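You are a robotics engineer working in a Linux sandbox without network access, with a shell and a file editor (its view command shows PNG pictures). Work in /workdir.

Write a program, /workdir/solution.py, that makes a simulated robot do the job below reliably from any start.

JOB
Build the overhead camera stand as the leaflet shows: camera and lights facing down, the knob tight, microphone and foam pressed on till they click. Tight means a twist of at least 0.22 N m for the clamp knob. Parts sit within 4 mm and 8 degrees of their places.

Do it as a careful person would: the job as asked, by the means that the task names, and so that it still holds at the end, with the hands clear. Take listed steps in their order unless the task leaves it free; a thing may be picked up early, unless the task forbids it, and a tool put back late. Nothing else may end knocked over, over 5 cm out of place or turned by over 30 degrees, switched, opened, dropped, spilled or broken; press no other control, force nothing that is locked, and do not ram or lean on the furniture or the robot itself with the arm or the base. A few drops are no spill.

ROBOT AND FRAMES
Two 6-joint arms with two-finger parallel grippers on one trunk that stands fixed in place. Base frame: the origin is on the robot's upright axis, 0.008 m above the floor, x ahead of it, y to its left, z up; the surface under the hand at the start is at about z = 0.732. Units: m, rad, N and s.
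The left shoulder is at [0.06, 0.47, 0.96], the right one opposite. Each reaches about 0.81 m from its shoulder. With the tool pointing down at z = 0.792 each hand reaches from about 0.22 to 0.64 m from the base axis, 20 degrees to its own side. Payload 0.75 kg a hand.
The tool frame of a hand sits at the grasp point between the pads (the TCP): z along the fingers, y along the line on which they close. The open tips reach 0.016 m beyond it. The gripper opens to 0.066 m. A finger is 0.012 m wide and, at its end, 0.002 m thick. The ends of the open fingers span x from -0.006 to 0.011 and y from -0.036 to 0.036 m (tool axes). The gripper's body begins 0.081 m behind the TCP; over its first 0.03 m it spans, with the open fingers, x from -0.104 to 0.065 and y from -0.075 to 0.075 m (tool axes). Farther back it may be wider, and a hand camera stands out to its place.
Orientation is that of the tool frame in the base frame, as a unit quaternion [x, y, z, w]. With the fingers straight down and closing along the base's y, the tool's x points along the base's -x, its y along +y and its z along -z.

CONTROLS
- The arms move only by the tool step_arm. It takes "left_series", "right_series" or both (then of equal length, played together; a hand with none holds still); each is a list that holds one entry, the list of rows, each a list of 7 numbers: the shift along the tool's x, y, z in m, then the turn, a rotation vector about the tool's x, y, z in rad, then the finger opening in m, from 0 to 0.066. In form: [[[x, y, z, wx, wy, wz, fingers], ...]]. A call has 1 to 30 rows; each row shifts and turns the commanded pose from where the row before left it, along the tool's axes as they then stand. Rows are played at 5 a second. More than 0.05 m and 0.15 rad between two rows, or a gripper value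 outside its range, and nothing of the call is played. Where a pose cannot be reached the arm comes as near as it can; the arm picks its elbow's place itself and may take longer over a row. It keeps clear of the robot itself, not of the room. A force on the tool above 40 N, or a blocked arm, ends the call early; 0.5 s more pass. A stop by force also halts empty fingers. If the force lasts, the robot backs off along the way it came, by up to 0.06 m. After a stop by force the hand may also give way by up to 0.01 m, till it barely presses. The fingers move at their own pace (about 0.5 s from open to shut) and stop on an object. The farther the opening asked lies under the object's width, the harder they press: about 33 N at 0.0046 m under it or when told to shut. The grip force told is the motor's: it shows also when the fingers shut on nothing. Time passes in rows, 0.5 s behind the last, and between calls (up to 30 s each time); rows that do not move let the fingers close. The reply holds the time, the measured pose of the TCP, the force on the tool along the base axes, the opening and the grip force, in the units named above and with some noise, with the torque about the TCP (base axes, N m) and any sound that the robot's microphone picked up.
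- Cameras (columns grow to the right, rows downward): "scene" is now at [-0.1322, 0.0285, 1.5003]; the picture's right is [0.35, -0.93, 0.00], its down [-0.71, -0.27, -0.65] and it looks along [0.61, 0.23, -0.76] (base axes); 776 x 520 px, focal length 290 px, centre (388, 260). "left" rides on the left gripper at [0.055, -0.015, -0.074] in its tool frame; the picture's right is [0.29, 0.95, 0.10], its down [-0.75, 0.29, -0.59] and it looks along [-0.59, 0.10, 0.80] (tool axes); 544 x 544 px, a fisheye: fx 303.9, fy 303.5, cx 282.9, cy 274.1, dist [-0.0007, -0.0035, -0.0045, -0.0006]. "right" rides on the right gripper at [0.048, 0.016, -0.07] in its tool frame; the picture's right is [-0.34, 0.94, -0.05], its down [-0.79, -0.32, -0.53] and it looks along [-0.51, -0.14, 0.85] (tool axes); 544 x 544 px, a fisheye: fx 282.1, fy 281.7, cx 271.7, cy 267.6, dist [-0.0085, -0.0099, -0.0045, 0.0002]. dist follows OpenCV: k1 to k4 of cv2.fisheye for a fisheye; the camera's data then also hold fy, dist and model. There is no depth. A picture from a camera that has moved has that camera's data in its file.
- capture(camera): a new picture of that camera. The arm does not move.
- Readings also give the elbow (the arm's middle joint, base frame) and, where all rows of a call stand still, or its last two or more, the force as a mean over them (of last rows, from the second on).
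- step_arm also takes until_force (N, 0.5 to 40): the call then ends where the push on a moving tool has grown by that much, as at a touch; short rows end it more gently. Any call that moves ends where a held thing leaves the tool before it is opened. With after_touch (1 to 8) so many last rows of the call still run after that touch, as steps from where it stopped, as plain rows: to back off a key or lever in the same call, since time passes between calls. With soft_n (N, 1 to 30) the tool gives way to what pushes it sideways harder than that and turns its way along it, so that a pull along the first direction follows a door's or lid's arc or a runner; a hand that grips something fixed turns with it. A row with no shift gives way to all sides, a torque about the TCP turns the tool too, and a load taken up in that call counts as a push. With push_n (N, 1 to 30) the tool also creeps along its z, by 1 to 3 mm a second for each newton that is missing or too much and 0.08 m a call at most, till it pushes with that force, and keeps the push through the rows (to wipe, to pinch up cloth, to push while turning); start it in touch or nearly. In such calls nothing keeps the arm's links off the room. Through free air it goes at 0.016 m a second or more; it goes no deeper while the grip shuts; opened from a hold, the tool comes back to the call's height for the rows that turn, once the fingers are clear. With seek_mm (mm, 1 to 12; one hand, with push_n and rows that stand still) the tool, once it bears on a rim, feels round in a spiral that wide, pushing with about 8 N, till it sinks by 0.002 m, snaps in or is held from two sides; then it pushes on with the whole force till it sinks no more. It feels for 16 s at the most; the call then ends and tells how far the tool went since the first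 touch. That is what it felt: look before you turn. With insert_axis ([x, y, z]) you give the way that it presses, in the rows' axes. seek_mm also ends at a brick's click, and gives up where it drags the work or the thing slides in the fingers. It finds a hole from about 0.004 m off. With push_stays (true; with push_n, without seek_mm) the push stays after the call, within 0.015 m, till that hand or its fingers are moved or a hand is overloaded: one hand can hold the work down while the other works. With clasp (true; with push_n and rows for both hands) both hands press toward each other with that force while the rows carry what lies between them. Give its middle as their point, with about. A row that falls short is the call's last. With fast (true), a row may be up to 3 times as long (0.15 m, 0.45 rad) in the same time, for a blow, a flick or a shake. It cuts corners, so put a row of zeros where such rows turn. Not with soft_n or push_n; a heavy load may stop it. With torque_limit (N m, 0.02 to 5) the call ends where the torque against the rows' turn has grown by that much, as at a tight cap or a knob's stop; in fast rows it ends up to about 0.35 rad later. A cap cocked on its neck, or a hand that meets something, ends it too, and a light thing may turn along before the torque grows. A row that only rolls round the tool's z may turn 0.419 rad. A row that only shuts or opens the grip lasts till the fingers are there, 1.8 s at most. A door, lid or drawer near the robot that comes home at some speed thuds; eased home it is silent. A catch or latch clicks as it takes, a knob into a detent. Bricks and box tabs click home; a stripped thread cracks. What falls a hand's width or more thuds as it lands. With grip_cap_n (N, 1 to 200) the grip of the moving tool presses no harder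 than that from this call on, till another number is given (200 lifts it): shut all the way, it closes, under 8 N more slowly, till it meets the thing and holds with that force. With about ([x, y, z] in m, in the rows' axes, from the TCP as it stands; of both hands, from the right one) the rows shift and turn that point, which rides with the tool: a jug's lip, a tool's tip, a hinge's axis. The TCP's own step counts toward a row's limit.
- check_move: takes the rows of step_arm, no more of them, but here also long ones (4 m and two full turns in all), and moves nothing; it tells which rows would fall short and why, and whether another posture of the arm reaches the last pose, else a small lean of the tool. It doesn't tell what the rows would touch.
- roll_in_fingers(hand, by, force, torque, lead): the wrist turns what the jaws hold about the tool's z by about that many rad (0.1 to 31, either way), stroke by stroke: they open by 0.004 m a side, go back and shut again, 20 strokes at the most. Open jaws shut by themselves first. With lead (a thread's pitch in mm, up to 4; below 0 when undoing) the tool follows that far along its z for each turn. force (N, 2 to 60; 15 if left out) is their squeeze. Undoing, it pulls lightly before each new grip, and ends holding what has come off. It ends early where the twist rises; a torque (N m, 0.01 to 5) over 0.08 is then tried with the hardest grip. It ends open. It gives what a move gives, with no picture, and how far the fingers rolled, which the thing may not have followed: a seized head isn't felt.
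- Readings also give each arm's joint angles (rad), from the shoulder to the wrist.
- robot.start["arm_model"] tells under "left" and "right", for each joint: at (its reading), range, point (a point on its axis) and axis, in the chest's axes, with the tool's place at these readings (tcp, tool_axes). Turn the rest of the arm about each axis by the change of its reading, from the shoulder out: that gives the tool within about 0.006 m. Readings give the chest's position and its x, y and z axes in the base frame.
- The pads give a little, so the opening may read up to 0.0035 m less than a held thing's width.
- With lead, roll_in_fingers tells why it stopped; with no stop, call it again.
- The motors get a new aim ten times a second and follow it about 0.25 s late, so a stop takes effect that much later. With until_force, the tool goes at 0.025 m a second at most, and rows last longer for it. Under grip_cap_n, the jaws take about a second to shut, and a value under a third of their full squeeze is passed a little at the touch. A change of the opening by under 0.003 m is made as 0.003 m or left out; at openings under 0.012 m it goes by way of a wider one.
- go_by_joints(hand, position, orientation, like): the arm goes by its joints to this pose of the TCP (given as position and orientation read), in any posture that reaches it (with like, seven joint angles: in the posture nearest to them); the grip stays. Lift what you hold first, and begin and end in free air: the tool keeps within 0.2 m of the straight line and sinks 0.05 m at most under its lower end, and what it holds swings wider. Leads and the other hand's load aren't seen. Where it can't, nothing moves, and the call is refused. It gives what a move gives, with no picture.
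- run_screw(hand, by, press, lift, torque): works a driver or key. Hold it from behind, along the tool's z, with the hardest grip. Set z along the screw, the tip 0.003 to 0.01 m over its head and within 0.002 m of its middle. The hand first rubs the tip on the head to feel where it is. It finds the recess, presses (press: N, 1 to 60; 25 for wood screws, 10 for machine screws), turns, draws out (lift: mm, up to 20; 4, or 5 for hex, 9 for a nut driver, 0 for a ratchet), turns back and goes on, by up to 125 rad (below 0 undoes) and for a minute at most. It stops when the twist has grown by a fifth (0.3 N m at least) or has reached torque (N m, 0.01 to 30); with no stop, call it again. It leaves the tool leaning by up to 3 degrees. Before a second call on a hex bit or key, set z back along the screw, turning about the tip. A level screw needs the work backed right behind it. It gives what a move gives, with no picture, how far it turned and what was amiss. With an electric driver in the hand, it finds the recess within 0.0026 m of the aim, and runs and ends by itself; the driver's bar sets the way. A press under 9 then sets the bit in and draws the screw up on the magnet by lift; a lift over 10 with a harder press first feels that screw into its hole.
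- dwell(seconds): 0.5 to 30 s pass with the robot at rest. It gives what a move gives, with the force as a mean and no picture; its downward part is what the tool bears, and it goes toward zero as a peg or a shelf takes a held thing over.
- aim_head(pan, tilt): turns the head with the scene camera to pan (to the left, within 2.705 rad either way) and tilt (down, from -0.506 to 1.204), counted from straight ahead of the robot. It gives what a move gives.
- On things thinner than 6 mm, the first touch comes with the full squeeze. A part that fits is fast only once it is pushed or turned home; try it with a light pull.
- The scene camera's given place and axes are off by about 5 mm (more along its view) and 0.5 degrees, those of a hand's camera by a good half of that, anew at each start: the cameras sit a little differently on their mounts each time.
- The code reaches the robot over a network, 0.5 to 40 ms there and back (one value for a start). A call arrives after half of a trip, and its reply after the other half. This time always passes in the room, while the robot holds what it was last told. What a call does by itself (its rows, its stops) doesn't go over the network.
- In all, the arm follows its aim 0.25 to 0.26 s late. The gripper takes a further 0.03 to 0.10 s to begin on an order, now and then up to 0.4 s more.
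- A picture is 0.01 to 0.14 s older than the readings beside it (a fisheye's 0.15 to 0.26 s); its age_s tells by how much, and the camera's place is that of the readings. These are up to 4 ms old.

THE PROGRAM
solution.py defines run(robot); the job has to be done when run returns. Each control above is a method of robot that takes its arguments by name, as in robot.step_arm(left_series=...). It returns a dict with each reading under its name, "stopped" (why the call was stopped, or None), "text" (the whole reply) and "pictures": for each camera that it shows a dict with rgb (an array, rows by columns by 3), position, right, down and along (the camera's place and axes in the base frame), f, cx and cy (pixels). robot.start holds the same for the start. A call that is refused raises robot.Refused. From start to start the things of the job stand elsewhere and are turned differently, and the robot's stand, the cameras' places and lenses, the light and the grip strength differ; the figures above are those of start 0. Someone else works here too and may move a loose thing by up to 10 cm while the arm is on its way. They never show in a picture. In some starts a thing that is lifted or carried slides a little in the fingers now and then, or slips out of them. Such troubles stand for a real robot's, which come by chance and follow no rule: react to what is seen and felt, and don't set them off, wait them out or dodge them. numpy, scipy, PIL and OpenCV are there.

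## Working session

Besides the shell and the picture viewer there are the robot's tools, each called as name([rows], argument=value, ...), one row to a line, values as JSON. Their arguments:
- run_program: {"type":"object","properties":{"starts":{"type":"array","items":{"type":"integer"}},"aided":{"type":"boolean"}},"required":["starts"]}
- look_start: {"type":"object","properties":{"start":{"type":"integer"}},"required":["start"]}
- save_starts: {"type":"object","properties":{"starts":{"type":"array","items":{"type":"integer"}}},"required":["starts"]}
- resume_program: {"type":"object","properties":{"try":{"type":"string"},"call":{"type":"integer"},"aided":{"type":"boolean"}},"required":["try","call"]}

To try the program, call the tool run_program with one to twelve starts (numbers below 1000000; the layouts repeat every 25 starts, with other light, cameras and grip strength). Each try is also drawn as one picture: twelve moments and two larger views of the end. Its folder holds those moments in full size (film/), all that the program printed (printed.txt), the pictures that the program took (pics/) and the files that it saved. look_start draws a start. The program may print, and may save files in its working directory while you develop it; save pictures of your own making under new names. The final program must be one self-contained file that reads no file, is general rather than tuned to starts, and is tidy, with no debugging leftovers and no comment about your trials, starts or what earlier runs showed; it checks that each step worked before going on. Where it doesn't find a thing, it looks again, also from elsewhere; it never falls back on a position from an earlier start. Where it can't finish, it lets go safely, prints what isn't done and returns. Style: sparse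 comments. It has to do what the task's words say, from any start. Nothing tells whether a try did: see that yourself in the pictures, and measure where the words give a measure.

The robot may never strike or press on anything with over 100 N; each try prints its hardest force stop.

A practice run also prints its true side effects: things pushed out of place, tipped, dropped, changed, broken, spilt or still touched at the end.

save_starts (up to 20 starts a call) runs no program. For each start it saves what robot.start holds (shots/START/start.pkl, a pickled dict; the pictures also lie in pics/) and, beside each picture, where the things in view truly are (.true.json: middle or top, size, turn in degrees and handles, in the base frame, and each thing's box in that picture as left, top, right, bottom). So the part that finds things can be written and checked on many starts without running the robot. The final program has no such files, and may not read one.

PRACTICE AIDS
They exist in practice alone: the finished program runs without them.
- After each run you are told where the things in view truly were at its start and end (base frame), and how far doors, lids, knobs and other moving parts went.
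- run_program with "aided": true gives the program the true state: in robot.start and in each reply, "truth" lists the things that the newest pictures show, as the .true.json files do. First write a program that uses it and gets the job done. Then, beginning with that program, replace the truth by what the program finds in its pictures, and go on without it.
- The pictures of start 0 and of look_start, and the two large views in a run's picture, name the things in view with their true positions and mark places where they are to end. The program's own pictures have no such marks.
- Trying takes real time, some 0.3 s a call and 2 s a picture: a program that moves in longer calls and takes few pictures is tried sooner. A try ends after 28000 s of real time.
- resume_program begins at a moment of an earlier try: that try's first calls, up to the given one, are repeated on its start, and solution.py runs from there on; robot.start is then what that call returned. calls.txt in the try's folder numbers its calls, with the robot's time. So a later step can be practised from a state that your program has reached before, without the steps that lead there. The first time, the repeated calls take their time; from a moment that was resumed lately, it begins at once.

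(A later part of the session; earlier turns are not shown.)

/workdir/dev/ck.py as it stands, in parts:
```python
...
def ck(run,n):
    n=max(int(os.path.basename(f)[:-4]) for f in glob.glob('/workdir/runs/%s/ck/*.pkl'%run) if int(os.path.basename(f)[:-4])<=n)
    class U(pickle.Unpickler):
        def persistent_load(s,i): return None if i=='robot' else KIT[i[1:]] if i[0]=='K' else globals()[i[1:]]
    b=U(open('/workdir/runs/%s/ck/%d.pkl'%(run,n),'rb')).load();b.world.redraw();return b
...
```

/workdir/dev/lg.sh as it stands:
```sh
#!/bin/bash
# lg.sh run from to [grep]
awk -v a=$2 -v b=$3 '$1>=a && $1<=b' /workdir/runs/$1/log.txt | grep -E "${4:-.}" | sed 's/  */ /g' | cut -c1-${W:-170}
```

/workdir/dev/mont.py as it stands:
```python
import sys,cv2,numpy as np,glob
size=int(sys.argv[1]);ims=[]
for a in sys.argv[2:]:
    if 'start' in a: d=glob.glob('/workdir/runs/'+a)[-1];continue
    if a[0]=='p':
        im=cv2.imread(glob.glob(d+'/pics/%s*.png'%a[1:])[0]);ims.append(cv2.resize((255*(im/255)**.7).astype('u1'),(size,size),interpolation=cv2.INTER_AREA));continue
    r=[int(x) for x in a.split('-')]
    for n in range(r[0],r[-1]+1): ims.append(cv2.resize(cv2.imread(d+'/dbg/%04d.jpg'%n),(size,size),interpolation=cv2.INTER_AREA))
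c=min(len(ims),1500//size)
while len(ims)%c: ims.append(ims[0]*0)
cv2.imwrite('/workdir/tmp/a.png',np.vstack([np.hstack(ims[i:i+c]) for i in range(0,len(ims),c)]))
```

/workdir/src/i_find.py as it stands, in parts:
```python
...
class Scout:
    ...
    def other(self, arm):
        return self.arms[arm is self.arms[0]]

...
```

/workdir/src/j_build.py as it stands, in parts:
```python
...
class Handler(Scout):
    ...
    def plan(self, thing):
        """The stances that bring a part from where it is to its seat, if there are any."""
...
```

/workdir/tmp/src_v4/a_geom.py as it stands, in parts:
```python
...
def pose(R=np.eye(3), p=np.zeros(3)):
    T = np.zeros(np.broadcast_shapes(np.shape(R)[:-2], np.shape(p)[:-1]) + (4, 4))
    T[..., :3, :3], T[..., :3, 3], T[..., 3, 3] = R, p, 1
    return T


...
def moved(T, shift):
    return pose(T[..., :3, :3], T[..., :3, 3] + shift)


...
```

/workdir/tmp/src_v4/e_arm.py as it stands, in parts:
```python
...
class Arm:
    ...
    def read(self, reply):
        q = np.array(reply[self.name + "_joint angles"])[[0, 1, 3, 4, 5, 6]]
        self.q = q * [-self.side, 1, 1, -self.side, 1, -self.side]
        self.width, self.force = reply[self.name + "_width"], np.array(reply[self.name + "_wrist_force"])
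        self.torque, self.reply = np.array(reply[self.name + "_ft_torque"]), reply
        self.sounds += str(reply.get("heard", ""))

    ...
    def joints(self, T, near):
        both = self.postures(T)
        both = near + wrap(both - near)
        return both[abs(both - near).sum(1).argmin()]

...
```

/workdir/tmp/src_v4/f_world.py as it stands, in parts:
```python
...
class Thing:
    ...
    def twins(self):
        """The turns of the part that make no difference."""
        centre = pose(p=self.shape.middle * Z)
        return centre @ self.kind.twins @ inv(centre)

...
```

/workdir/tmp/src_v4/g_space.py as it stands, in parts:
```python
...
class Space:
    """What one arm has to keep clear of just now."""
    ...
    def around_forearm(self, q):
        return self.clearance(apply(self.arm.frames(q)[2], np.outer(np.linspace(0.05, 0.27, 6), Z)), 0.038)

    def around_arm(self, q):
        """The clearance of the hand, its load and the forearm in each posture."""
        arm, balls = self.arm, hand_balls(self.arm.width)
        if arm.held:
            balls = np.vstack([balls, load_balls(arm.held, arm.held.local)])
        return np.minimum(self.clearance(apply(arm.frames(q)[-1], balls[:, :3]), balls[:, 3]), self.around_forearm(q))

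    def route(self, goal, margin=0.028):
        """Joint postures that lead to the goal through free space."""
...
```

```bash
cd /workdir && dev/lg.sh 020_start6 0 130 'base|=====|prepared|TROUBLE|plan' | head -50
```

```text
8 see 1 s base recognise foot 2 ok 0.61 n904 s0 
12 see 2 l base track BAD 0.40 n853 s7 [-7.4 -4.9 11.1 -66.2 -65.6 65.2]
12 see 3 l base recognise foot 27 BAD 0.37 n884 s0 [12.7 -24.9 17.3 -2.7 -2.7 75.9]
15 see 4 l base track ok 0.47 n804 s4 [-5.1 -4.1 2.6 -60.1 -52.9 79.2]
18 see 5 l base track ok 0.53 n835 s4 [4.3 -9.2 -3.4 -22.3 9.9 -13.5]
21 see 6 l base track ok 0.51 n859 s2 [-1.0 0.1 -1.5 -2.5 5.7 0.1]
27 see 7 r base track ok 0.49 n816 s1 [8.9 10.4 3.2 -3.2 13.2 -27.6]
30 see 8 r base track ok 0.50 n821 s2 [0.5 2.1 2.2 -3.2 11.3 2.3]
33 see 9 r base track ok 0.54 n755 s1 [-0.5 0.2 -0.5 -0.3 3.3 0.5]
33 see 10 s base track ok 0.65 n658 s5 [3.6 -16.1 1.9 -4.6 0.6 -6.4]
33 prepared: scale 0.9469 table 0.7434 ([-3.5 8.3 -4.8 73.6 -9.6 42.3] [25.9 0.7 0.4 -24.7 -4.8 7.1]) ([1.008 1.044 0.947] [0.975 1.016 1.012])
39 see 12 l base track ok 0.55 n749 s4 [-0.8 -2.2 -0.4 -5.4 -1.6 -2.8]
42 see 25 l base track ok 0.50 n188 s10 [2.5 1.9 1.5 5.4 -7.3 4.7]
53 see 41 r base track BAD 0.40 n624 s1 [-0.8 0.6 0.4 -0.8 2.8 -2.4]
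58 see 47 l base track ok 0.50 n715 s2 [-1.4 0.9 -0.4 -4.3 4.5 1.4]
58 ===== post t 94 cpu 24
61 see 54 l base track BAD 0.37 n472 s3 [-0.1 -0.2 0.8 -5.7 1.0 -0.4]
64 see 58 l base track ok 0.44 n689 s3 [0.8 0.1 1.0 -2.0 -2.8 -3.0]
64 plan post ((left [0.663 -0.032 0.759] lean 34 w 26 5.5) (left [0.576 0.102 0.772] lean 33 w 26 2.3) (left [0.576 0.102 0.772] lean 40 w 19 3.4) (left [0.589 0.055 0.76
75 in hand vs plan [-5.0 -1.7 0.2 -15.1 24.4 -354.8]
75 plan post ((left [0.494 -0.058 0.772] lean 19 w 26 0.4) (left [0.494 -0.058 0.772] lean 37 w 19 3.2) (left [0.589 0.055 0.763] lean 52 w 19 2.7))
78 see 67 l base track ok 0.56 n378 s2 [0.6 -0.6 0.4 1.3 -4.1 -0.2]
85 ===== post t 140 cpu 30
89 see 69 l base track ok 0.46 n722 s1 [0.3 0.2 -0.2 -2.6 -0.3 -1.1]
92 see 75 l base track ok 0.51 n687 s1 [0.6 0.0 0.1 -1.6 -3.4 -2.1]
92 plan post ((left [0.499 -0.061 0.771] lean 37 w 19 1.9) (left [0.588 0.054 0.762] lean 52 w 19 2.7))
103 in hand vs plan [-0.7 0.2 0.3 1.5 10.7 -4.9]
103 plan post ((left [0.588 0.054 0.762] lean 52 w 19 2.7))
106 see 85 l base track BAD 0.15 n17 s0 [-0.6 -0.3 -0.1 -0.1 0.8 -0.1]
109 see 86 r base recognise foot 10 BAD 0.47 n951 s0 [-1.2 0.7 0.2 -0.6 0.5 -0.6]
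112 see 87 r base recognise foot 10 ok 0.79 n967 s0 [-0.9 -38.0 0.5 -1.7 0.2 -1.3]
112 TROUBLE the stand isn't where it was
115 ===== post t 180 cpu 37
115 plan post ((left [0.550 0.052 0.763] lean 51 w 19 2.6))
120 see 92 l base track BAD 0.30 n18 s0 [0.0 0.1 -0.7 -0.1 -0.7 0.3]
123 see 93 r base recognise foot 11 ok 0.77 n911 s0 [-0.6 0.9 0.2 -0.2 0.1 1.9]
123 TROUBLE the stand isn't where it was
126 ===== post t 194 cpu 39
126 plan post ((left [0.551 0.052 0.763] lean 52 w 19 2.6))
```

```bash
cd /workdir && python3 dev/mont.py 400 020_start6 1 2 4 7 85 92; for s in 1 3 8 21 23; do echo S$s; dev/lg.sh 020_start$s 0 40 'base|prepared' | cut -c1-110; done
```

```text
S1
8 see 1 s base recognise foot -4 ok 0.67 n957 s0 
12 see 2 l base track ok 0.77 n916 s1 [4.3 5.5 16.3 -20.5 0.7 -35.0]
15 see 3 l base track ok 0.79 n796 s4 [2.0 -3.4 0.1 5.2 -19.9 1.5]
18 see 4 l base track ok 0.78 n839 s3 [1.5 -0.9 -2.5 -5.9 3.6 3.4]
24 see 5 r base track ok 0.76 n888 s6 [-1.6 3.7 -9.3 31.4 8.2 -24.8]
27 see 6 r base track ok 0.65 n798 s1 [1.5 1.3 -2.6 10.2 5.7 3.8]
30 see 7 r base track ok 0.77 n823 s1 [-0.8 0.5 0.2 -1.8 0.9 -2.3]
30 see 8 s base track ok 0.68 n950 s2 [1.6 5.9 -7.2 3.6 -1.8 -4.1]
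30 prepared: scale 0.9409 table 0.7495 ([6.1 0.2 1.9 -11.1 -0.0 -30.2] [-14.3 -3.6 0.4 45.4 -7.4 -61.3]) ([0.9
36 see 10 r base track ok 0.68 n456 s1 [-0.7 0.2 -0.1 -2.1 -0.0 -0.7]
S3
8 see 1 s base recognise foot 14 ok 0.71 n904 s0 
12 see 2 l base track ok 0.67 n856 s3 [-0.5 -2.5 -9.9 52.4 35.2 -29.6]
15 see 3 l base track ok 0.78 n842 s4 [3.1 -3.5 0.9 5.5 -19.2 -12.9]
18 see 4 l base track ok 0.73 n829 s4 [0.9 -0.5 1.4 8.2 -2.6 2.7]
24 see 5 r base track ok 0.79 n918 s6 [-5.4 6.8 -3.3 7.3 -34.3 72.9]
27 see 6 r base track ok 0.80 n842 s5 [0.3 3.7 2.4 15.4 21.0 -9.9]
30 see 7 r base track ok 0.82 n826 s6 [2.1 1.8 1.2 0.3 -8.0 -8.5]
30 see 8 s base track ok 0.74 n323 s4 [9.1 5.3 13.3 9.4 -3.5 -8.8]
30 prepared: scale 0.9627 table 0.7362 ([32.6 2.5 -8.3 -50.3 46.0 -0.9] [6.8 1.5 -1.1 -1.4 -20.6 64.6]) ([0.93
36 see 10 l base track ok 0.78 n395 s2 [0.8 -1.3 1.0 -1.3 -3.6 -3.4]
S8
8 see 1 s base recognise foot 19 ok 0.73 n904 s0 
12 see 2 l base track ok 0.76 n809 s0 [-0.7 -0.3 -12.6 0.4 8.7 -23.3]
15 see 3 l base track ok 0.87 n802 s2 [1.6 -0.6 -3.9 -4.0 -1.1 0.9]
18 see 4 l base track ok 0.80 n814 s0 [-0.2 0.4 0.1 -0.1 0.4 0.8]
24 see 5 r base track ok 0.76 n872 s1 [1.5 3.8 1.2 -27.9 8.6 -42.2]
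27 see 6 r base track ok 0.80 n854 s1 [-0.1 1.4 0.4 -3.6 4.2 -3.3]
30 see 7 r base track ok 0.82 n794 s4 [-2.5 -2.2 0.9 -1.5 10.6 -0.2]
30 see 8 s base track ok 0.76 n554 s2 [-5.5 4.8 4.6 4.2 -1.7 9.8]
30 prepared: scale 0.9898 table 0.7315 ([-0.3 -2.0 0.3 -5.9 -2.8 -7.3] [4.8 -1.2 -2.8 -24.4 14.6 -31.2]) ([0.9
36 see 10 l base track ok 0.78 n513 s1 [0.3 -1.8 -0.1 -3.2 -2.5 -1.1]
39 see 23 l base track ok 0.79 n797 s0 [0.2 -0.3 0.1 0.2 -0.7 -0.6]
S21
8 see 1 s base recognise foot 7 ok 0.63 n904 s0 
12 see 2 l base track ok 0.69 n860 s0 [5.4 1.4 -0.7 -2.5 -1.3 1.6]
15 see 3 l base track ok 0.76 n816 s1 [-0.0 -1.0 -0.2 -2.3 -10.1 -4.6]
18 see 4 l base track ok 0.77 n806 s1 [-1.0 -0.4 -0.4 4.6 0.1 2.0]
24 see 5 r base track ok 0.77 n924 s2 [-2.9 -0.3 7.0 -35.7 25.6 -28.3]
27 see 6 r base track ok 0.78 n862 s2 [0.8 -1.7 -4.0 1.5 -10.3 -0.1]
30 see 7 r base track ok 0.82 n814 s5 [-0.5 0.1 1.7 -3.2 8.8 0.3]
30 see 8 s base track ok 0.65 n722 s0 [-2.9 -2.2 4.0 -0.4 3.0 0.1]
30 prepared: scale 0.9607 table 0.7374 ([-0.5 2.5 -3.1 3.3 7.0 -0.8] [7.7 6.9 -1.9 -29.0 7.3 -19.2]) ([1.029 0
36 see 10 l base track ok 0.46 n48 s0 [-0.2 -0.3 0.0 -0.7 0.2 0.4]
S23
8 see 1 s base recognise foot 27 ok 0.69 n905 s0 
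12 see 2 l base track ok 0.43 n865 s7 [0.6 -26.2 -17.4 51.1 35.2 -20.3]
15 see 3 l base track ok 0.46 n771 s8 [1.4 -0.3 -5.2 -5.8 -24.7 -3.7]
18 see 4 l base track ok 0.49 n819 s2 [0.2 2.1 -0.2 2.2 -1.2 3.7]
24 see 5 r base track ok 0.56 n906 s16 [-11.2 39.3 7.8 -20.9 29.6 0.9]
27 see 6 r base track ok 0.63 n851 s9 [-1.6 -0.3 4.3 16.8 21.8 -12.2]
30 see 7 r base track ok 0.72 n854 s4 [-0.5 -1.7 -1.4 -10.4 3.5 9.9]
30 see 8 s base track ok 0.70 n758 s19 [10.6 17.9 13.4 12.2 6.3 -40.5]
30 prepared: scale 0.9955 table 0.7299 ([62.9 4.1 -1.7 -45.5 24.5 20.6] [45.5 2.8 -1.9 -44.2 1.0 42.7]) ([0.99
36 see 10 l base track ok 0.43 n115 s6 [1.2 -5.9 -1.4 2.7 0.4 -6.7]
39 see 20 l base track ok 0.49 n522 s24 [2.0 -5.7 0.6 -4.3 -5.5 -0.2]
```

View /workdir/tmp/a.png

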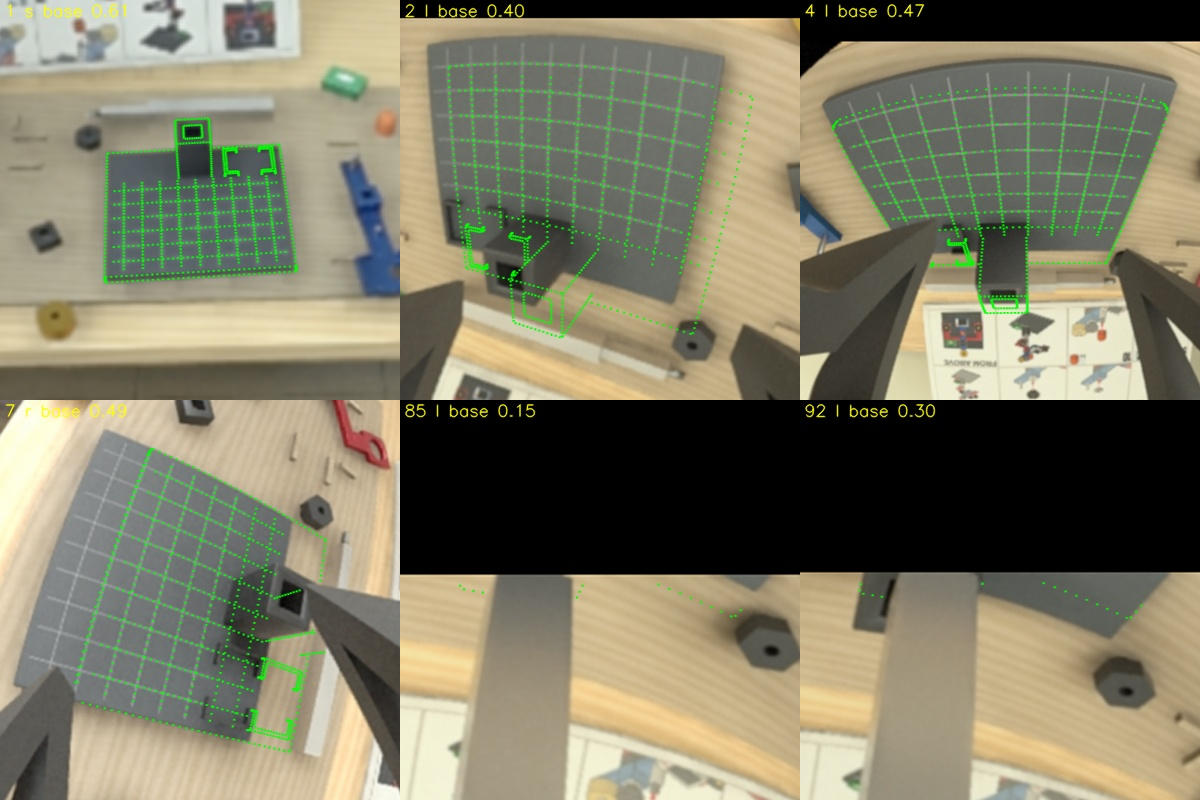

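```bash
cd /workdir && W=260 dev/lg.sh 020_start21 808 816 'plan|TROUBLE|at part|closed' ; W=260 dev/lg.sh 020_start21 885 938 'plan|TROUBLE|at part|closed|misfit'; echo; W=220 dev/lg.sh 020_start8 952 1045 'plan|TROUBLE|at part|closed|misfit|battery|over|entered| h '
```

```text
814 plan weight ((left [0.275 0.126 0.741] lean 8 w 36 5.6) (left [0.496 0.088 0.943] lean 15 w 36 0.9))
815 TROUBLE no free way for the left arm
885 TROUBLE no free way for the left arm
894 plan weight ((left [0.275 0.126 0.742] lean 45 w 36 6.1) (left [0.495 0.088 0.943] lean 53 w 36 2.9))
904 l at part [0.2 -0.3 -0.4 5.0 -6.8 2.3] F [-0.500 1.200 -0.400] w 43.5 
905 l closed 36.45 F [-2.3 1.3 0.1] w 33.3 
907 in hand vs plan [0.0 0.0 0.4 2.5 -3.6 2.4]
907 plan weight ((left [0.495 0.088 0.943] lean 53 w 36 2.9))
907 TROUBLE no free way for the left arm
911 plan weight ((left [0.495 0.088 0.943] lean 53 w 36 2.9))
938 misfit weight 0.5 -0.3 0.3
938 misfit weight 0.5 -0.3 0.3

952 misfit knob 0.5 0.9 0.2
952 ===== battery t 1326 cpu 96
957 see 659 r battery recognise foot 4 ok 0.78 n166 s0 [-0.0 -3.0 0.2 -3101.6 -15.4 -55.7]
960 see 661 r battery track ok 0.82 n166 s11 [1.0 0.4 0.4 -28.3 -22.4 4.2]
960 plan battery ((right [0.554 -0.257 0.736] lean 52 w 32 3.2) (right [0.488 0.080 0.751] lean 52 w 32 5.6))
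964 see 662 r battery track ok 0.69 n166 s7 [3.1 0.5 2.6 29.9 2.2 1.8]
966 see 663 r battery track ok 0.64 n166 s0 [-0.2 0.2 -0.2 -7.4 -2.5 -2.6]
968 r at part [0.2 -0.0 0.4 4.9 -7.5 0.6] F [1.100 0.200 -1.000] w 46.0 
969 r closed 31.69 F [1.9 -0.3 0.2] w 30.8 
971 see 664 r battery track ok 0.61 n51 s1 [-1.2 -0.2 0.3 -24.8 -2.6 -5.3]
971 see 665 r battery rival ok 0.77 n54 s0 [-4.0 3.0 -1.3 -7.8 101.9 121.6]
971 in hand vs plan [-4.5 2.6 -0.8 -11.9 94.0 122.2]
971 plan battery ((right [0.488 0.080 0.751] lean 58 w 32 6.1))
974 see 666 r battery track ok 0.81 n56 s0 [0.5 -0.0 0.1 1.6 2.5 -9.6]
979 see 673 r battery track ok 0.72 n57 s0 [0.2 0.1 0.1 0.4 5.3 -5.5]
980 see 687 l battery track ok 0.51 n124 s2 [-0.9 0.3 -0.0 4.2 8.5 0.9]
982 r over 5.9 [0.000 0.000 0.000] [0.2 -0.3 1.0 -1.4 -0.2 6.9] F [1.0 2.0 -0.7] w 30.8 
983 r h 3.0 [0.7 -0.4 -2.8 0.2 8.2 -3.4] F [-3.9 -2.6 2.6] w 30.8 
984 r h 1.0 [0.3 -0.7 -3.2 0.3 3.1 -4.1] F [-5.0 -3.0 2.8] w 30.8 
985 r h -1.5 [0.3 -1.0 -4.7 0.7 5.6 -7.9] F [-6.5 -5.1 6.5] w 30.8 
986 see 688 r battery track ok 0.77 n37 s0 [0.2 0.0 0.1 4.4 1.9 -1.6]
986 entered 1.0 3.3 0.8
987 r h 1.0 [0.4 -1.5 -2.3 -2.0 3.5 -4.2] F [-0.2 0.1 3.7] w 30.8 
988 r h -1.0 [0.4 -1.5 -4.3 -2.2 1.0 -2.6] F [-6.1 -3.0 7.0] w 30.8 
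989 r h -3.5 [0.1 -3.7 -7.2 -8.9 8.3 -13.8] F [-7.9 -4.5 5.3] w 30.8 
990 r h -6.0 [0.3 -4.1 -8.9 -16.1 0.7 -6.7] F [-1.6 -1.0 7.9] w 30.8 
991 r h -0.1 [0.9 -1.3 -3.1 -0.6 1.6 -5.7] F [2.1 3.6 -2.3] w 30.8 
992 r h -2.6 [0.1 -1.5 -5.4 -4.7 3.1 -9.1] F [-5.9 -3.2 5.3] w 30.8 
996 see 702 r battery track ok 0.52 n141 s20 [3.3 0.9 1.9 33.9 64.0 -73.8]
996 see 703 r battery rival ok 0.78 n140 s0 [-3.4 1.5 2.9 49.0 159.9 -94.4]
997 see 711 l battery track ok 0.84 n146 s13 [2.7 -0.4 1.8 11.4 -13.7 -9.1]
997 misfit battery 2.5 3.8 10.9
1003 see 719 l battery track ok 0.84 n145 s1 [-0.1 -0.0 0.2 5.3 -2.3 1.0]
1003 misfit battery 2.4 3.8 10.8
1008 see 723 r battery track ok 0.58 n141 s10 [-0.4 0.8 -0.2 -19.7 2.1 3.5]
1008 see 724 r battery rival ok 0.73 n141 s0 [-1.9 0.7 -0.8 -49.7 -10.0 3.7]
1008 misfit battery 4.9 3.1 9.6
1013 see 731 l battery track ok 0.64 n194 s7 [2.0 -0.6 1.4 3.5 2.3 -14.4]
1013 misfit battery 2.8 3.8 10.2
1018 see 733 r battery track ok 0.83 n153 s2 [-0.1 0.1 -0.2 -0.8 -5.2 10.1]
1018 misfit battery 2.9 3.6 9.6
1018 misfit battery 2.9 3.6 9.6
1018 misfit battery 2.9 3.6 9.6
1018 ===== battery t 1432 cpu 103
1018 plan battery ((left [0.490 0.083 0.755] lean 51 w 50 6.6) (left [0.489 0.081 0.751] lean 50 w 50 7.8))
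1021 TROUBLE no free way for the left arm
1027 see 737 l battery track ok 0.73 n153 s11 [0.1 -0.4 0.6 29.0 9.8 -4.0]
1032 see 741 r battery track ok 0.65 n141 s5 [-0.2 0.2 -0.3 -17.8 6.8 5.5]
1032 misfit battery 3.0 3.9 10.3
1037 see 748 l battery track ok 0.71 n193 s2 [0.0 -0.0 0.4 7.4 3.4 -8.6]
1037 misfit battery 3.0 3.9 10.8
1042 see 750 r battery track ok 0.82 n151 s3 [-0.2 -0.0 -0.2 -5.3 -7.3 3.9]
1042 misfit battery 3.0 3.7 10.3
1042 misfit battery 3.0 3.7 10.3
1042 misfit battery 3.0 3.7 10.3
1042 ===== battery t 1499 cpu 125
1042 plan battery ((left [0.491 0.083 0.755] lean 52 w 50 6.7) (left [0.489 0.081 0.751] lean 50 w 50 7.4))
1045 TROUBLE no free way for the left arm
```

```bash
cd /workdir && python3 dev/mont.py 330 020_start8 663 664 665 673 687 688 703 719
```

```text
(no output)
```

View /workdir/tmp/a.png

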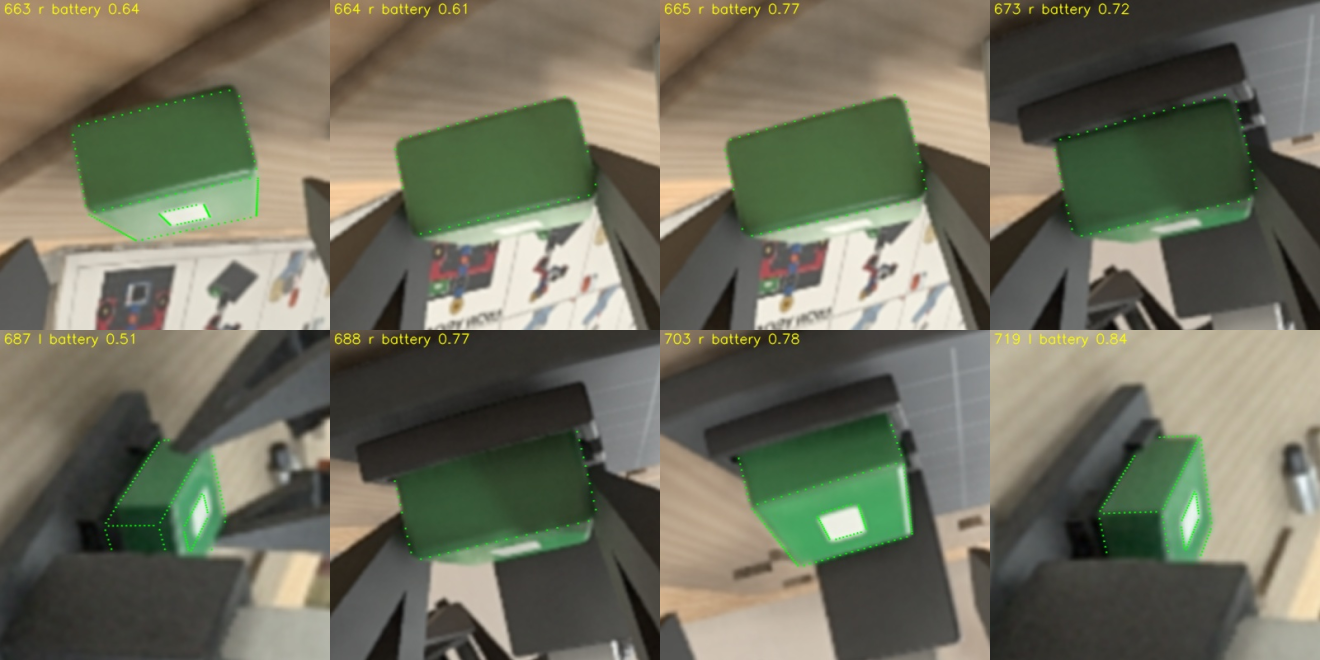

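```bash
cd /workdir && for r in 020_start21 020_start3 020_start8 019_start0; do grep -E "plan" runs/$r/log.txt | awk '/in hand/{print n, $0} / plan [a-z]/{n=$3}' | sed 's/in hand vs plan//' | awk '{printf "%s | ", $0} END{print ""}'; done; echo; dev/lg.sh 020_start21 64 198 'over|entered|post|base' | cut -c1-120 | head -60
```

```text
post 84     [-0.3 -0.7 1.1 -6.1 -5.4 9.8] | yoke 217     [0.1 -1.4 -0.4 -5.2 0.8 1.2] | spacer 273     [-0.3 3.9 -3.5 4.4 9.0 8.1] | boom 338     [0.8 0.1 -4.1 3.4 -67.8 7.1] | washer 395     [-0.0 0.2 -1.7 6.0 -16.6 4.0] | knob 445     [0.1 -0.4 1.1 2.4 -0.6 -9.2] | battery 676     [1.6 0.2 2.7 16.7 -13.2 3.1] | first 734     [0.7 -0.9 1.6 -16.9 -30.4 8.1] | second 774     [-0.1 0.5 1.3 9.2 -12.1 -0.0] | weight 907     [0.0 0.0 0.4 2.5 -3.6 2.4] | camera 985     [0.0 1.0 1.4 -2.5 6.1 -13.5] | camera 1014     [0.2 1.0 1.9 19.5 -4.0 7.5] | microphone 1113     [-0.0 0.1 1.7 -12.0 24.7 -0.3] | foam 1163     [-2.2 2.2 -4.9 -1.7 -13.0 1.1] | 
post 72     [1.4 -2.4 1.5 6.9 9.7 -22.7] | post 101     [-1.0 0.3 0.8 4.8 -2.2 11.5] | yoke 305     [-0.5 -0.1 0.4 5.9 -6.1 -5.6] | yoke 341     [-0.1 0.1 0.2 4.2 -5.8 -0.4] | spacer 399     [0.0 2.2 -1.9 60.3 -0.7 -0.1] | spacer 430     [-0.1 0.6 1.1 10.7 3.6 -1.7] | boom 494     [1.2 0.1 0.6 -3.3 -3.5 -3.0] | washer 541     [0.1 -0.7 1.0 -7.9 -10.3 3.3] | knob 606     [1.1 0.1 -0.7 15.0 -21.4 -72.5] | battery 1019     [0.8 -0.0 0.6 14.2 -19.7 0.2] | first 1077     [0.2 -0.6 -0.2 -13.5 -14.5 -2.3] | first 1108     [0.3 -0.1 0.9 -1.8 -7.4 -0.6] | second 1149     [-1.0 -0.8 0.4 -15.6 -9.9 -3.4] | weight 1192     [0.1 -0.0 -0.6 -2.9 -1.3 -0.3] | camera 1260     [0.6 0.7 0.5 20.7 -4.1 -4.6] | camera 1289     [-0.4 0.4 1.1 25.8 -8.9 1.2] | microphone 1390     [0.2 0.3 1.4 25.3 -4.7 -2.5] | 
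post 72     [-1.5 0.2 1.1 0.6 5.2 -2.9] | yoke 129     [0.0 -0.0 0.4 1.8 12.2 -2.5] | spacer 196     [0.4 1.2 -0.2 30.1 -10.5 9.7] | boom 256     [-0.1 -0.8 0.5 3.6 1.5 -1.2] | boom 286     [0.2 -0.2 1.0 1.0 1.6 -5.8] | washer 364     [-0.3 0.4 0.4 9.7 -6.9 3.9] | knob 433     [0.5 -0.1 1.1 -0.1 -3.4 1.0] | battery 971     [-4.5 2.6 -0.8 -11.9 94.0 122.2] | 
post 78     [0.9 -0.9 1.5 -8.2 1.5 5.7] | yoke 142     [0.1 1.0 1.1 12.1 -2.5 -2.6] | spacer 195     [-0.2 0.3 -0.4 2.8 13.1 -1.5] | boom 266     [0.5 0.1 -0.2 5.2 5.2 -5.3] | washer 322     [0.2 0.7 0.7 12.9 -17.7 -0.5] | knob 368     [0.7 0.4 -0.4 3.6 4.7 -15.8] | battery 585     [-0.3 -0.1 -0.1 2.3 0.2 -4.1] | battery 614     [3.6 -0.1 0.4 -8.3 -2.7 0.6] | battery 641     [0.0 -0.0 -0.6 6.7 -9.0 -2.6] | battery 666     [1.7 -0.2 -0.3 -7.6 -1.4 4.8] | battery 690     [0.0 0.7 -1.1 2.8 10.3 15.4] | first 772     [-0.8 -0.2 1.0 -1.8 -1.5 -0.7] | second 820     [-2.6 0.1 2.2 -0.6 -3.2 0.4] | weight 859     [0.9 0.3 0.2 -13.1 18.8 -0.1] | camera 901     [0.9 -0.2 0.5 35.6 -2.3 -31.9] | microphone 966     [1.1 -0.6 0.1 0.8 4.6 -0.6] | foam 1009     [-0.2 -0.2 -0.4 3.4 3.1 1.3] | 

64 see 54 l base track ok 0.85 n36 s1 [-0.3 -0.7 -1.2 -0.1 1.2 -0.0]
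64 see 56 l post track BAD 0.36 n60 s1 [-1.0 0.1 -0.2 -0.2 0.2 -3.5]
64 ===== post t 100 cpu 24
67 see 60 l base track ok 0.74 n735 s2 [1.4 -0.5 -0.2 2.3 -1.1 0.3]
67 see 65 l post recognise foot 5 ok 0.80 n172 s0 [0.1 0.2 -0.3 5.6 14.9 -56.5]
70 see 66 l base track ok 0.76 n549 s6 [1.3 1.4 0.3 2.3 -4.3 -1.3]
70 see 72 l post track ok 0.67 n230 s4 [-1.7 0.4 -0.3 -2.2 -15.4 20.1]
70 plan post ((left [0.570 -0.037 0.753] lean 30 w 19 1.8) (left [0.443 0.087 0.756] lean 60 w 19 3.7))
74 see 73 l post track ok 0.87 n139 s2 [1.3 0.2 1.8 -0.8 9.4 11.1]
76 see 74 l post track ok 0.86 n135 s1 [-0.4 -0.6 -0.8 -0.2 -1.4 18.5]
84 see 75 l post track ok 0.77 n95 s0 [0.6 0.2 -0.4 -2.6 -12.9 5.6]
84 plan post ((left [0.443 0.087 0.756] lean 60 w 19 3.8))
88 see 76 l post track ok 0.48 n95 s0 [0.4 -0.2 -0.2 -2.2 -4.1 -3.8]
88 see 77 l post rival BAD 0.46 n97 s0 [0.4 -0.2 -0.3 -2.4 -4.4 -4.6]
88 see 78 l base track ok 0.76 n172 s1 [-0.6 1.0 0.2 2.2 1.3 1.0]
93 see 79 l post track ok 0.48 n96 s0 [-0.1 0.0 0.1 -1.0 -1.6 0.7]
93 see 80 l post rival BAD 0.47 n94 s0 [-0.8 0.3 0.3 4.6 9.4 -7.6]
93 see 81 l base track ok 0.74 n153 s1 [0.5 -0.2 0.2 0.9 0.3 0.5]
94 see 82 r base track ok 0.74 n704 s3 [-0.9 0.4 1.2 -1.7 0.4 -2.0]
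94 see 83 r post track ok 0.68 n205 s3 [-0.4 0.4 0.9 -0.5 1.2 4.9]
103 l over 53.2 [0.000 0.000 0.000] [-0.6 0.5 -0.8 1.2 -2.7 -2.0] F [0.1 -0.6 -1.3] w 18.6 
110 see 84 l post track ok 0.53 n97 s3 [0.0 -0.0 -0.2 -9.6 22.1 -11.0]
110 see 85 l post rival BAD 0.53 n98 s0 [-0.2 0.1 -0.3 -7.6 27.7 -14.0]
110 see 86 l base track ok 0.73 n149 s0 [-0.5 0.2 0.0 0.3 0.3 0.0]
111 see 87 r base track ok 0.75 n714 s3 [0.4 -0.1 -0.1 -0.1 -0.4 -0.1]
111 see 88 r post track ok 0.64 n195 s5 [0.1 0.2 0.4 0.3 3.5 8.5]
119 l over 53.2 [0.000 0.000 0.000] [0.3 0.0 -0.7 1.7 -2.2 -2.5] F [0.200 -0.400 -0.200] w 18.6 
126 see 89 l post track ok 0.54 n96 s2 [0.2 -0.1 -0.2 -3.7 16.2 -8.7]
126 see 90 l post rival BAD 0.54 n95 s0 [0.3 -0.1 -0.3 -3.8 16.6 -10.6]
126 see 91 l base track ok 0.71 n152 s1 [0.5 -0.0 0.1 0.1 -0.2 1.8]
127 see 92 r base track ok 0.74 n711 s1 [-0.5 0.1 -0.2 -0.2 -0.4 -1.7]
127 see 93 r post track ok 0.65 n203 s2 [-0.3 0.0 0.0 0.7 4.3 6.9]
136 l over 53.2 [0.000 0.000 0.000] [-0.7 1.3 -1.6 6.4 3.5 0.1] F [0.5 0.2 -2.0] w 18.6 
143 see 94 l post track ok 0.58 n97 s2 [0.2 -0.1 -0.2 -5.0 16.5 -8.3]
143 see 95 l post rival BAD 0.58 n97 s0 [0.2 -0.1 -0.2 -5.0 17.0 -10.6]
143 see 96 l base track ok 0.75 n151 s0 [-0.3 -0.0 -0.0 0.3 0.3 1.1]
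144 see 97 r base track ok 0.74 n706 s2 [0.2 0.1 -0.1 -0.3 -0.3 -1.4]
144 see 98 r post track ok 0.64 n200 s3 [-0.3 0.2 0.2 1.0 4.3 9.6]
148 l over 53.2 [0.700 0.000 0.000] [-0.1 0.3 -0.4 5.1 -1.2 3.5] F [0.9 -0.3 -1.3] w 18.6 
154 see 99 l post track ok 0.58 n97 s1 [0.3 -0.1 -0.4 -1.6 14.2 -5.2]
154 see 100 l post rival BAD 0.58 n97 s0 [0.4 -0.1 -0.4 -1.6 14.8 -6.8]
154 see 101 l base track ok 0.70 n154 s2 [-1.2 -0.7 -0.0 0.0 0.6 1.5]
155 see 102 r base track ok 0.74 n712 s16 [1.0 0.7 -0.1 -0.4 -0.3 -1.6]
155 see 103 r post track ok 0.62 n197 s16 [-0.8 -0.5 0.2 -1.0 3.1 0.4]
159 l over 53.2 [-0.350 0.606 0.000] [0.1 0.3 0.3 -4.2 5.6 5.7] F [-0.900 0.400 -0.500] w 18.6 
166 see 104 l post track ok 0.58 n98 s2 [0.4 0.0 -0.2 -4.8 19.8 -3.6]
166 see 105 l post rival BAD 0.58 n98 s0 [0.4 -0.0 -0.2 -4.7 20.4 -4.6]
166 see 106 l base track ok 0.74 n151 s1 [0.7 0.2 0.1 0.1 -0.4 0.2]
167 see 107 r base track ok 0.74 n709 s2 [-0.6 -0.0 -0.1 -0.2 0.2 -1.9]
167 see 108 r post track ok 0.64 n205 s7 [-0.5 0.3 0.2 -2.1 2.7 8.9]
176 l over 53.2 [-0.350 -0.606 0.000] [0.8 -0.8 1.2 -6.5 -7.1 -3.3] F [-0.4 0.2 -2.0] w 18.6 
178 see 109 l post track ok 0.52 n94 s0 [0.2 -0.0 -0.2 4.3 1.3 -7.6]
178 see 110 l post rival BAD 0.52 n94 s0 [0.2 -0.1 -0.2 4.2 1.2 -9.4]
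178 see 111 l base track ok 0.72 n152 s2 [0.1 0.4 0.0 0.7 -0.4 1.5]
178 entered 0.9 51.3 0.7
181 see 112 l post track ok 0.63 n96 s0 [0.1 -0.1 -0.0 0.2 -0.9 -2.4]
181 see 113 l post rival BAD 0.63 n96 s0 [0.1 -0.1 -0.0 0.1 -0.9 -3.0]
181 see 114 l base track ok 0.71 n158 s1 [0.2 -0.4 0.2 0.0 -0.7 1.1]
182 see 115 r base track ok 0.75 n715 s2 [-0.2 0.4 -0.1 -0.2 0.3 -1.9]
182 see 116 r post track ok 0.63 n198 s7 [-0.1 0.2 0.4 -2.4 3.0 10.2]
```

```bash
cd /workdir && python3 dev/mont.py 480 020_start21 84 87 88; dev/lg.sh 020_start21 103 136 ' l (h|over) ' | cut -c1-120
```

```text
103 l over 53.2 [0.000 0.000 0.000] [-0.6 0.5 -0.8 1.2 -2.7 -2.0] F [0.1 -0.6 -1.3] w 18.6 
104 l h 52.0 [-1.9 -0.5 0.0 -2.5 2.9 -5.8] F [-0.2 0.1 1.4] w 18.6 
105 l h 49.5 [-1.1 0.8 -2.2 4.6 3.1 -3.4] F [-0.7 0.2 2.7] w 18.6 
106 l h 47.5 [-1.3 0.8 -4.2 4.6 4.8 -2.4] F [-2.8 1.6 4.3] w 18.4 
107 l h 45.0 [-1.7 1.4 -5.7 8.4 3.8 -6.7] F [-2.3 2.2 6.1] w 18.6 
119 l over 53.2 [0.000 0.000 0.000] [0.3 0.0 -0.7 1.7 -2.2 -2.5] F [0.200 -0.400 -0.200] w 18.6 
120 l h 51.9 [-0.7 0.3 -0.1 3.7 2.8 1.2] F [-1.5 1.5 1.6] w 18.6 
121 l h 49.5 [-1.0 0.7 -2.5 7.1 0.9 -5.4] F [0.2 2.5 4.8] w 18.6 
122 l h 47.5 [-1.5 1.8 -4.6 12.4 6.0 -1.8] F [-2.6 3.1 5.0] w 18.6 
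123 l h 45.0 [-1.2 2.1 -7.0 11.9 5.5 -2.0] F [-2.4 2.0 5.7] w 18.6 
136 l over 53.2 [0.000 0.000 0.000] [-0.7 1.3 -1.6 6.4 3.5 0.1] F [0.5 0.2 -2.0] w 18.6 
```

View /workdir/tmp/a.png

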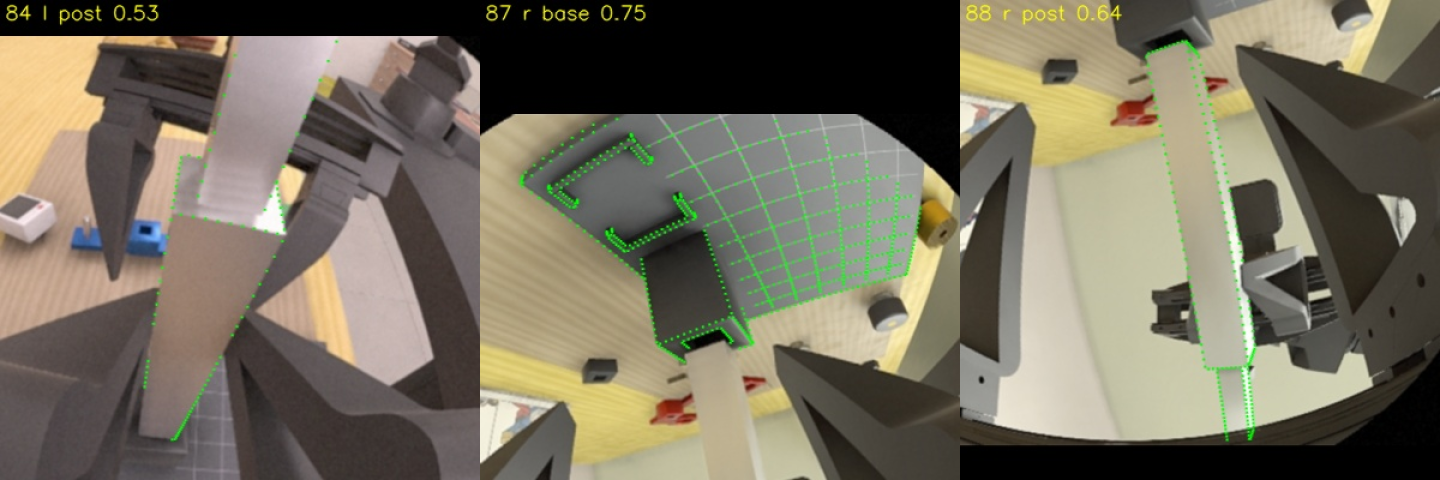

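```bash
cd /workdir && grep -l seek_mm runs/*/calls.txt; dev/lg.sh 020_start8 415 736 'over|entered|plan|misfit' | cut -c1-130 | head -40;  dev/lg.sh 020_start8 440 475 ' h |knob|post' | cut -c1-130 | head -30
```

```text
415 misfit washer 0.1 1.7 1.5
415 misfit washer 0.1 1.7 1.5
421 plan knob ((left [0.425 0.483 0.739] lean 7 w 33 0.1) (left [0.486 0.141 0.959] lean 8 w 33 0.1))
433 in hand vs plan [0.5 -0.1 1.1 -0.1 -3.4 1.0]
433 plan knob ((left [0.486 0.141 0.959] lean 8 w 33 0.1))
449 l over 11.9 [0.000 0.000 0.000] [0.1 -0.3 0.6 -0.9 4.6 0.4] F [1.6 -2.2 2.8] w 31.4 
463 l over 11.9 [0.000 0.000 0.000] [0.7 0.8 0.6 12.8 9.1 1.3] F [5.2 -4.2 0.9] w 30.8 
473 l over 11.9 [0.000 0.000 0.000] [-0.1 -0.1 -0.9 8.9 1.8 1.9] F [4.6 -2.2 0.0] w 30.8 
489 l over 11.9 [0.700 0.000 0.000] [-0.9 0.7 -0.7 -0.7 -5.5 0.4] F [-2.1 1.3 0.0] w 30.8 
505 l over 11.9 [-0.350 0.606 0.000] [0.2 -0.2 -1.0 -5.2 -12.7 -1.5] F [-2.4 2.8 -1.7] w 30.6 
510 entered 0.7 10.0 0.2
519 l over 11.9 [-0.350 -0.606 0.000] [-0.1 0.2 0.6 -2.9 0.5 -0.7] F [-4.2 3.7 -1.6] w 30.4 
533 l over 11.9 [0.350 0.606 0.000] [0.0 0.1 -0.4 -3.6 -7.0 1.4] F [4.4 -2.4 0.9] w 30.4 
549 l over 11.9 [-0.700 0.000 0.000] [-0.3 1.2 1.5 6.0 -2.3 -0.4] F [2.5 -1.0 1.2] w 30.2 
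566 l over 11.9 [0.350 -0.606 0.000] [0.7 -0.0 0.5 4.3 11.4 -3.6] F [1.4 -0.5 0.4] w 30.2 
581 l over 11.9 [1.212 0.700 0.000] [-0.7 0.4 0.0 -4.4 -2.1 -1.2] F [2.7 -1.6 -0.1] w 30.2 
593 l over 11.9 [0.0 1.4 0.0] [0.2 -0.1 -1.3 -3.1 -3.7 -0.8] F [-0.3 0.9 -1.5] w 30.0 
609 l over 11.9 [-1.212 0.700 0.000] [0.6 0.6 1.5 5.6 2.5 1.3] F [3.8 -3.0 1.5] w 30.0 
625 l over 11.9 [-1.212 -0.700 0.000] [-0.3 0.9 -0.8 5.9 -0.9 0.8] F [2.2 -1.3 0.0] w 30.0 
633 l over 11.9 [-0.0 -1.4 0.0] [0.2 0.1 1.3 -5.0 -0.7 0.1] F [-3.5 3.3 -0.3] w 30.0 
649 l over 11.9 [1.212 -0.700 0.000] [-0.5 0.3 0.2 -8.2 2.5 -1.1] F [3.4 -1.2 0.3] w 30.0 
657 plan knob ((left [0.486 0.141 0.959] lean 9 w 33 0.1))
678 l over 11.9 [0.000 0.000 0.000] [0.1 -0.7 1.4 -15.1 -7.8 1.6] F [0.2 -1.0 -2.0] w 30.0 
689 l over 11.9 [0.000 0.000 0.000] [0.1 0.1 0.5 -2.8 -2.3 3.9] F [1.1 -1.4 -1.4] w 30.0 
694 entered 0.6 10.1 0.2
707 l over 11.9 [0.000 0.000 0.000] [-0.0 -0.6 -0.0 -6.5 -5.6 2.3] F [0.3 0.1 -2.5] w 30.0 
724 l over 11.9 [0.700 0.000 0.000] [-0.5 0.1 0.2 -3.3 8.1 -2.7] F [1.7 -0.3 0.1] w 30.2 
728 entered 0.6 9.9 0.2
736 misfit knob 0.4 9.8 0.2
736 misfit knob 0.4 9.8 0.2
442 see 336 l knob track ok 0.74 n118 s0 [-0.0 0.0 0.1 1.1 -0.7 4.8]
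443 see 342 r post track BAD 0.32 n40 s1 [0.3 0.2 0.1 -1.5 1.3 0.3]
443 see 347 r knob track ok 0.85 n89 s1 [0.1 -0.2 -0.4 -3.6 1.4 1.5]
450 l h 9.3 [-1.5 -0.9 -3.8 6.4 8.9 -2.8] F [1.1 -1.9 8.9] w 31.4 
453 see 348 l knob track ok 0.74 n118 s0 [0.0 0.2 0.4 2.0 0.1 -4.2]
454 see 354 r post track BAD 0.36 n38 s0 [0.1 -0.0 0.3 -0.3 0.1 1.5]
454 see 359 r knob track ok 0.84 n88 s2 [0.1 -0.2 -0.4 -2.6 0.4 2.9]
464 l h 9.3 [0.7 -0.3 -3.9 2.8 3.1 0.2] F [-2.4 2.3 1.7] w 30.8 
465 l h 6.8 [-0.1 0.4 -5.9 5.9 7.0 0.6] F [0.6 -1.3 9.0] w 30.8 
468 see 360 l knob track ok 0.75 n118 s8 [0.2 0.6 0.2 22.9 1.5 37.9]
469 see 366 r post track BAD 0.34 n32 s0 [0.1 -0.1 0.3 -0.0 0.1 0.4]
469 see 371 r knob track ok 0.85 n87 s3 [0.3 0.1 0.2 6.6 -8.4 10.0]
474 l h 10.7 [-0.7 -0.8 -1.9 -0.2 4.1 -0.4] F [-2.1 2.3 3.9] w 30.8 
475 l h 8.7 [-0.5 0.4 -4.1 1.7 6.4 1.7] F [0.0 0.7 6.5] w 30.8 
```

```bash
cd /workdir && grep -h "entered" runs/019*/log.txt runs/020_start21/log.txt runs/020_start3/log.txt | awk '{printf "%s/%s ", $3,$4}'; echo; cat > tmp/t1.py <<'E'
exec(open('/workdir/dev/ck.py').read())
log=lambda *a:None
for run,n,name in (('020_start21',817,'weight'),('020_start21',911,'weight'),('020_start8',1018,'battery'),('019_start12',930,'camera')):
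    b=ck(run,n);t=b.things[name];s=b.plan(t)[0];a=s.arm
    o=b.other(a);o.q=o.home
    if not a.held:
        a.width=s.opening;T=t.pose@t.twins[s.twin]@s.grasp.T@pose(p=-2.2*s.hover*Z)
    else: T=moved(s.T,(s.place.rise+s.hover)*Z)@s.grasp.T
    q=a.joints(T,s.q);sp=Space(b.world,a)
    print(name,a.name,a.q,q,sp.around_arm(np.array([a.q,q]))*1000,sp.around_forearm(np.array([a.q,q]))*1000)
    for back,up in ((.02,0),(0.04, 0), (0.09, 0), (0.15, 0), (0, 0.04), (0, 0.1), (0.05, 0.05)):
        p=a.joints(moved(T,up*Z-back*T[:3,2]),q);print('  ',back,up,p,sp.around_arm(p)*1000)
    try: print(sp.route(q))
    except Trouble as e: print(e)
E
python3 tmp/t1.py
```

```text
0.8/49.5 0.2/68.0 1.2/47.4 0.6/45.3 0.8/29.1 1.3/32.8 1.2/16.9 0.6/11.5 0.2/7.9 0.4/3.4 1.3/3.0 0.6/4.8 1.0/18.0 2.9/5.1 0.9/6.9 0.2/7.8 0.3/49.6 0.7/66.2 0.7/51.5 0.8/45.9 0.9/29.3 0.7/31.6 0.3/15.8 0.8/10.2 0.6/8.2 0.2/1.5 0.2/4.5 0.2/4.8 1.1/4.4 0.5/18.9 0.4/5.9 1.5/4.3 0.9/3.7 0.7/9.6 0.9/51.3 0.7/50.4 0.8/65.8 0.4/49.1 0.5/44.8 0.7/29.5 1.1/26.3 0.9/11.7 0.8/8.2 0.6/6.9 0.5/1.6 0.4/1.6 1.2/5.8 1.6/17.3 1.6/3.3 0.5/2.7 1.2/7.3 1.1/51.5 0.2/50.3 0.8/64.0 1.6/43.1 0.6/45.3 0.7/29.5 2.3/32.5 0.6/16.4 0.6/12.5 0.7/10.9 0.2/7.8 1.7/2.4 0.5/7.0 0.4/6.1 0.9/17.6 1.5/4.4 0.6/4.8 
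weight left [-1.09  0.01  1.81 -0.06  1.35 -0.76] [-0.81  0.43  2.05 -0.68  0.62  2.15] [47.73  1.92] [62.   61.22]
   0.02 0 [-0.79  0.38  2.06 -0.64  0.67  2.12] -15.944326683822712
   0.04 0 [-0.77  0.33  2.06 -0.61  0.72  2.09] -14.504344043838696
   0.09 0 [-0.71  0.21  2.05 -0.53  0.85  2.04] -6.863590976831632
   0.15 0 [-0.65  0.09  1.99 -0.47  1.03  1.99] 11.320612340575087
   0 0.04 [-0.81  0.33  2.04 -0.6   0.72  2.04] -11.087314138521691
   0 0.1 [-0.81  0.2   1.98 -0.5   0.87  1.91] -5.0890484923363095
   0.05 0.05 [-0.76  0.19  2.01 -0.51  0.88  1.97] 1.5133763462537169
no free way for the left arm
weight left [-0.64  0.58  2.01 -1.07  0.92  2.64] [-0.43  0.63  1.06 -0.94  1.35  1.57] [-5.92 16.2 ] [62. 62.]
   0.02 0 [-0.4   0.61  1.05 -0.93  1.39  1.57] 24.99707412599489
   0.04 0 [-0.37  0.6   1.03 -0.93  1.43  1.56] 35.103531061598694
   0.09 0 [-0.29  0.58  0.96 -0.93  1.54  1.54] 62.00000000000001
   0.15 0 [-0.2   0.6   0.81 -0.94  1.7   1.49] 62.00000000000001
   0 0.04 [-0.43  0.62  0.94 -0.92  1.42  1.47] 47.862775625753585
   0 0.1 [-0.43  0.66  0.66 -0.91  1.57  1.28] 62.00000000000001
   0.05 0.05 [-0.35  0.6   0.84 -0.92  1.56  1.42] 62.00000000000001
[[-0.5   0.58  1.99 -0.97  0.99  2.68]
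 [-0.35  0.53  1.94 -0.84  1.12  2.65]
 [-0.48 -0.04  2.14 -0.88  1.25  2.53]
 [-0.54  0.15  1.68 -1.    1.28  2.11]
 [-0.43  0.63  1.06 -0.94  1.35  1.57]]
battery left [-0.1  -0.45  1.85 -0.    1.5   0.  ] [-1.03  0.79  1.59  1.34  0.79  1.22] [62.    5.37] [62.   32.02]
   0.02 0 [-1.06  0.75  1.63  1.32  0.81  1.22] -7.361274328199871
   0.04 0 [-1.09  0.7   1.67  1.29  0.83  1.22] -17.56516114183797
   0.09 0 [-1.18  0.59  1.74  1.22  0.9   1.24] 7.813354596166194
   0.15 0 [-1.28  0.48  1.8   1.13  1.    1.27] -32.99437770722658
   0 0.04 [-1.03  0.7   1.6   1.26  0.81  1.32] -17.151569494614147
   0 0.1 [-1.03  0.58  1.59  1.15  0.86  1.5 ] -17.14549916732953
   0.05 0.05 [-1.11  0.57  1.68  1.19  0.88  1.36] -8.41801252035955
no free way for the left arm
camera right [0.91 0.73 1.37 0.2  0.79 2.52] [0.83 0.53 1.75 0.67 0.48 2.03] [-4.81 36.27] [62. 62.]
   0.02 0 [0.81 0.47 1.78 0.65 0.51 2.04] 49.896773287499975
   0.04 0 [0.8  0.41 1.81 0.62 0.54 2.06] 62.00000000000001
   0.09 0 [0.76 0.28 1.86 0.57 0.63 2.1 ] 62.00000000000001
   0.15 0 [0.71 0.12 1.89 0.51 0.76 2.14] 62.00000000000001
   0 0.04 [0.83 0.45 1.73 0.57 0.57 2.14] 39.627974304624026
   0 0.1 [0.83 0.35 1.66 0.46 0.71 2.28] 46.88553903799161
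   0.05 0.05 [0.79 0.3  1.77 0.51 0.68 2.2 ] 62.00000000000001
[[0.89 0.67 1.49 0.22 0.74 2.48]
 [0.87 0.55 1.57 0.22 0.79 2.47]
 [0.83 0.53 1.75 0.67 0.48 2.03]]
```

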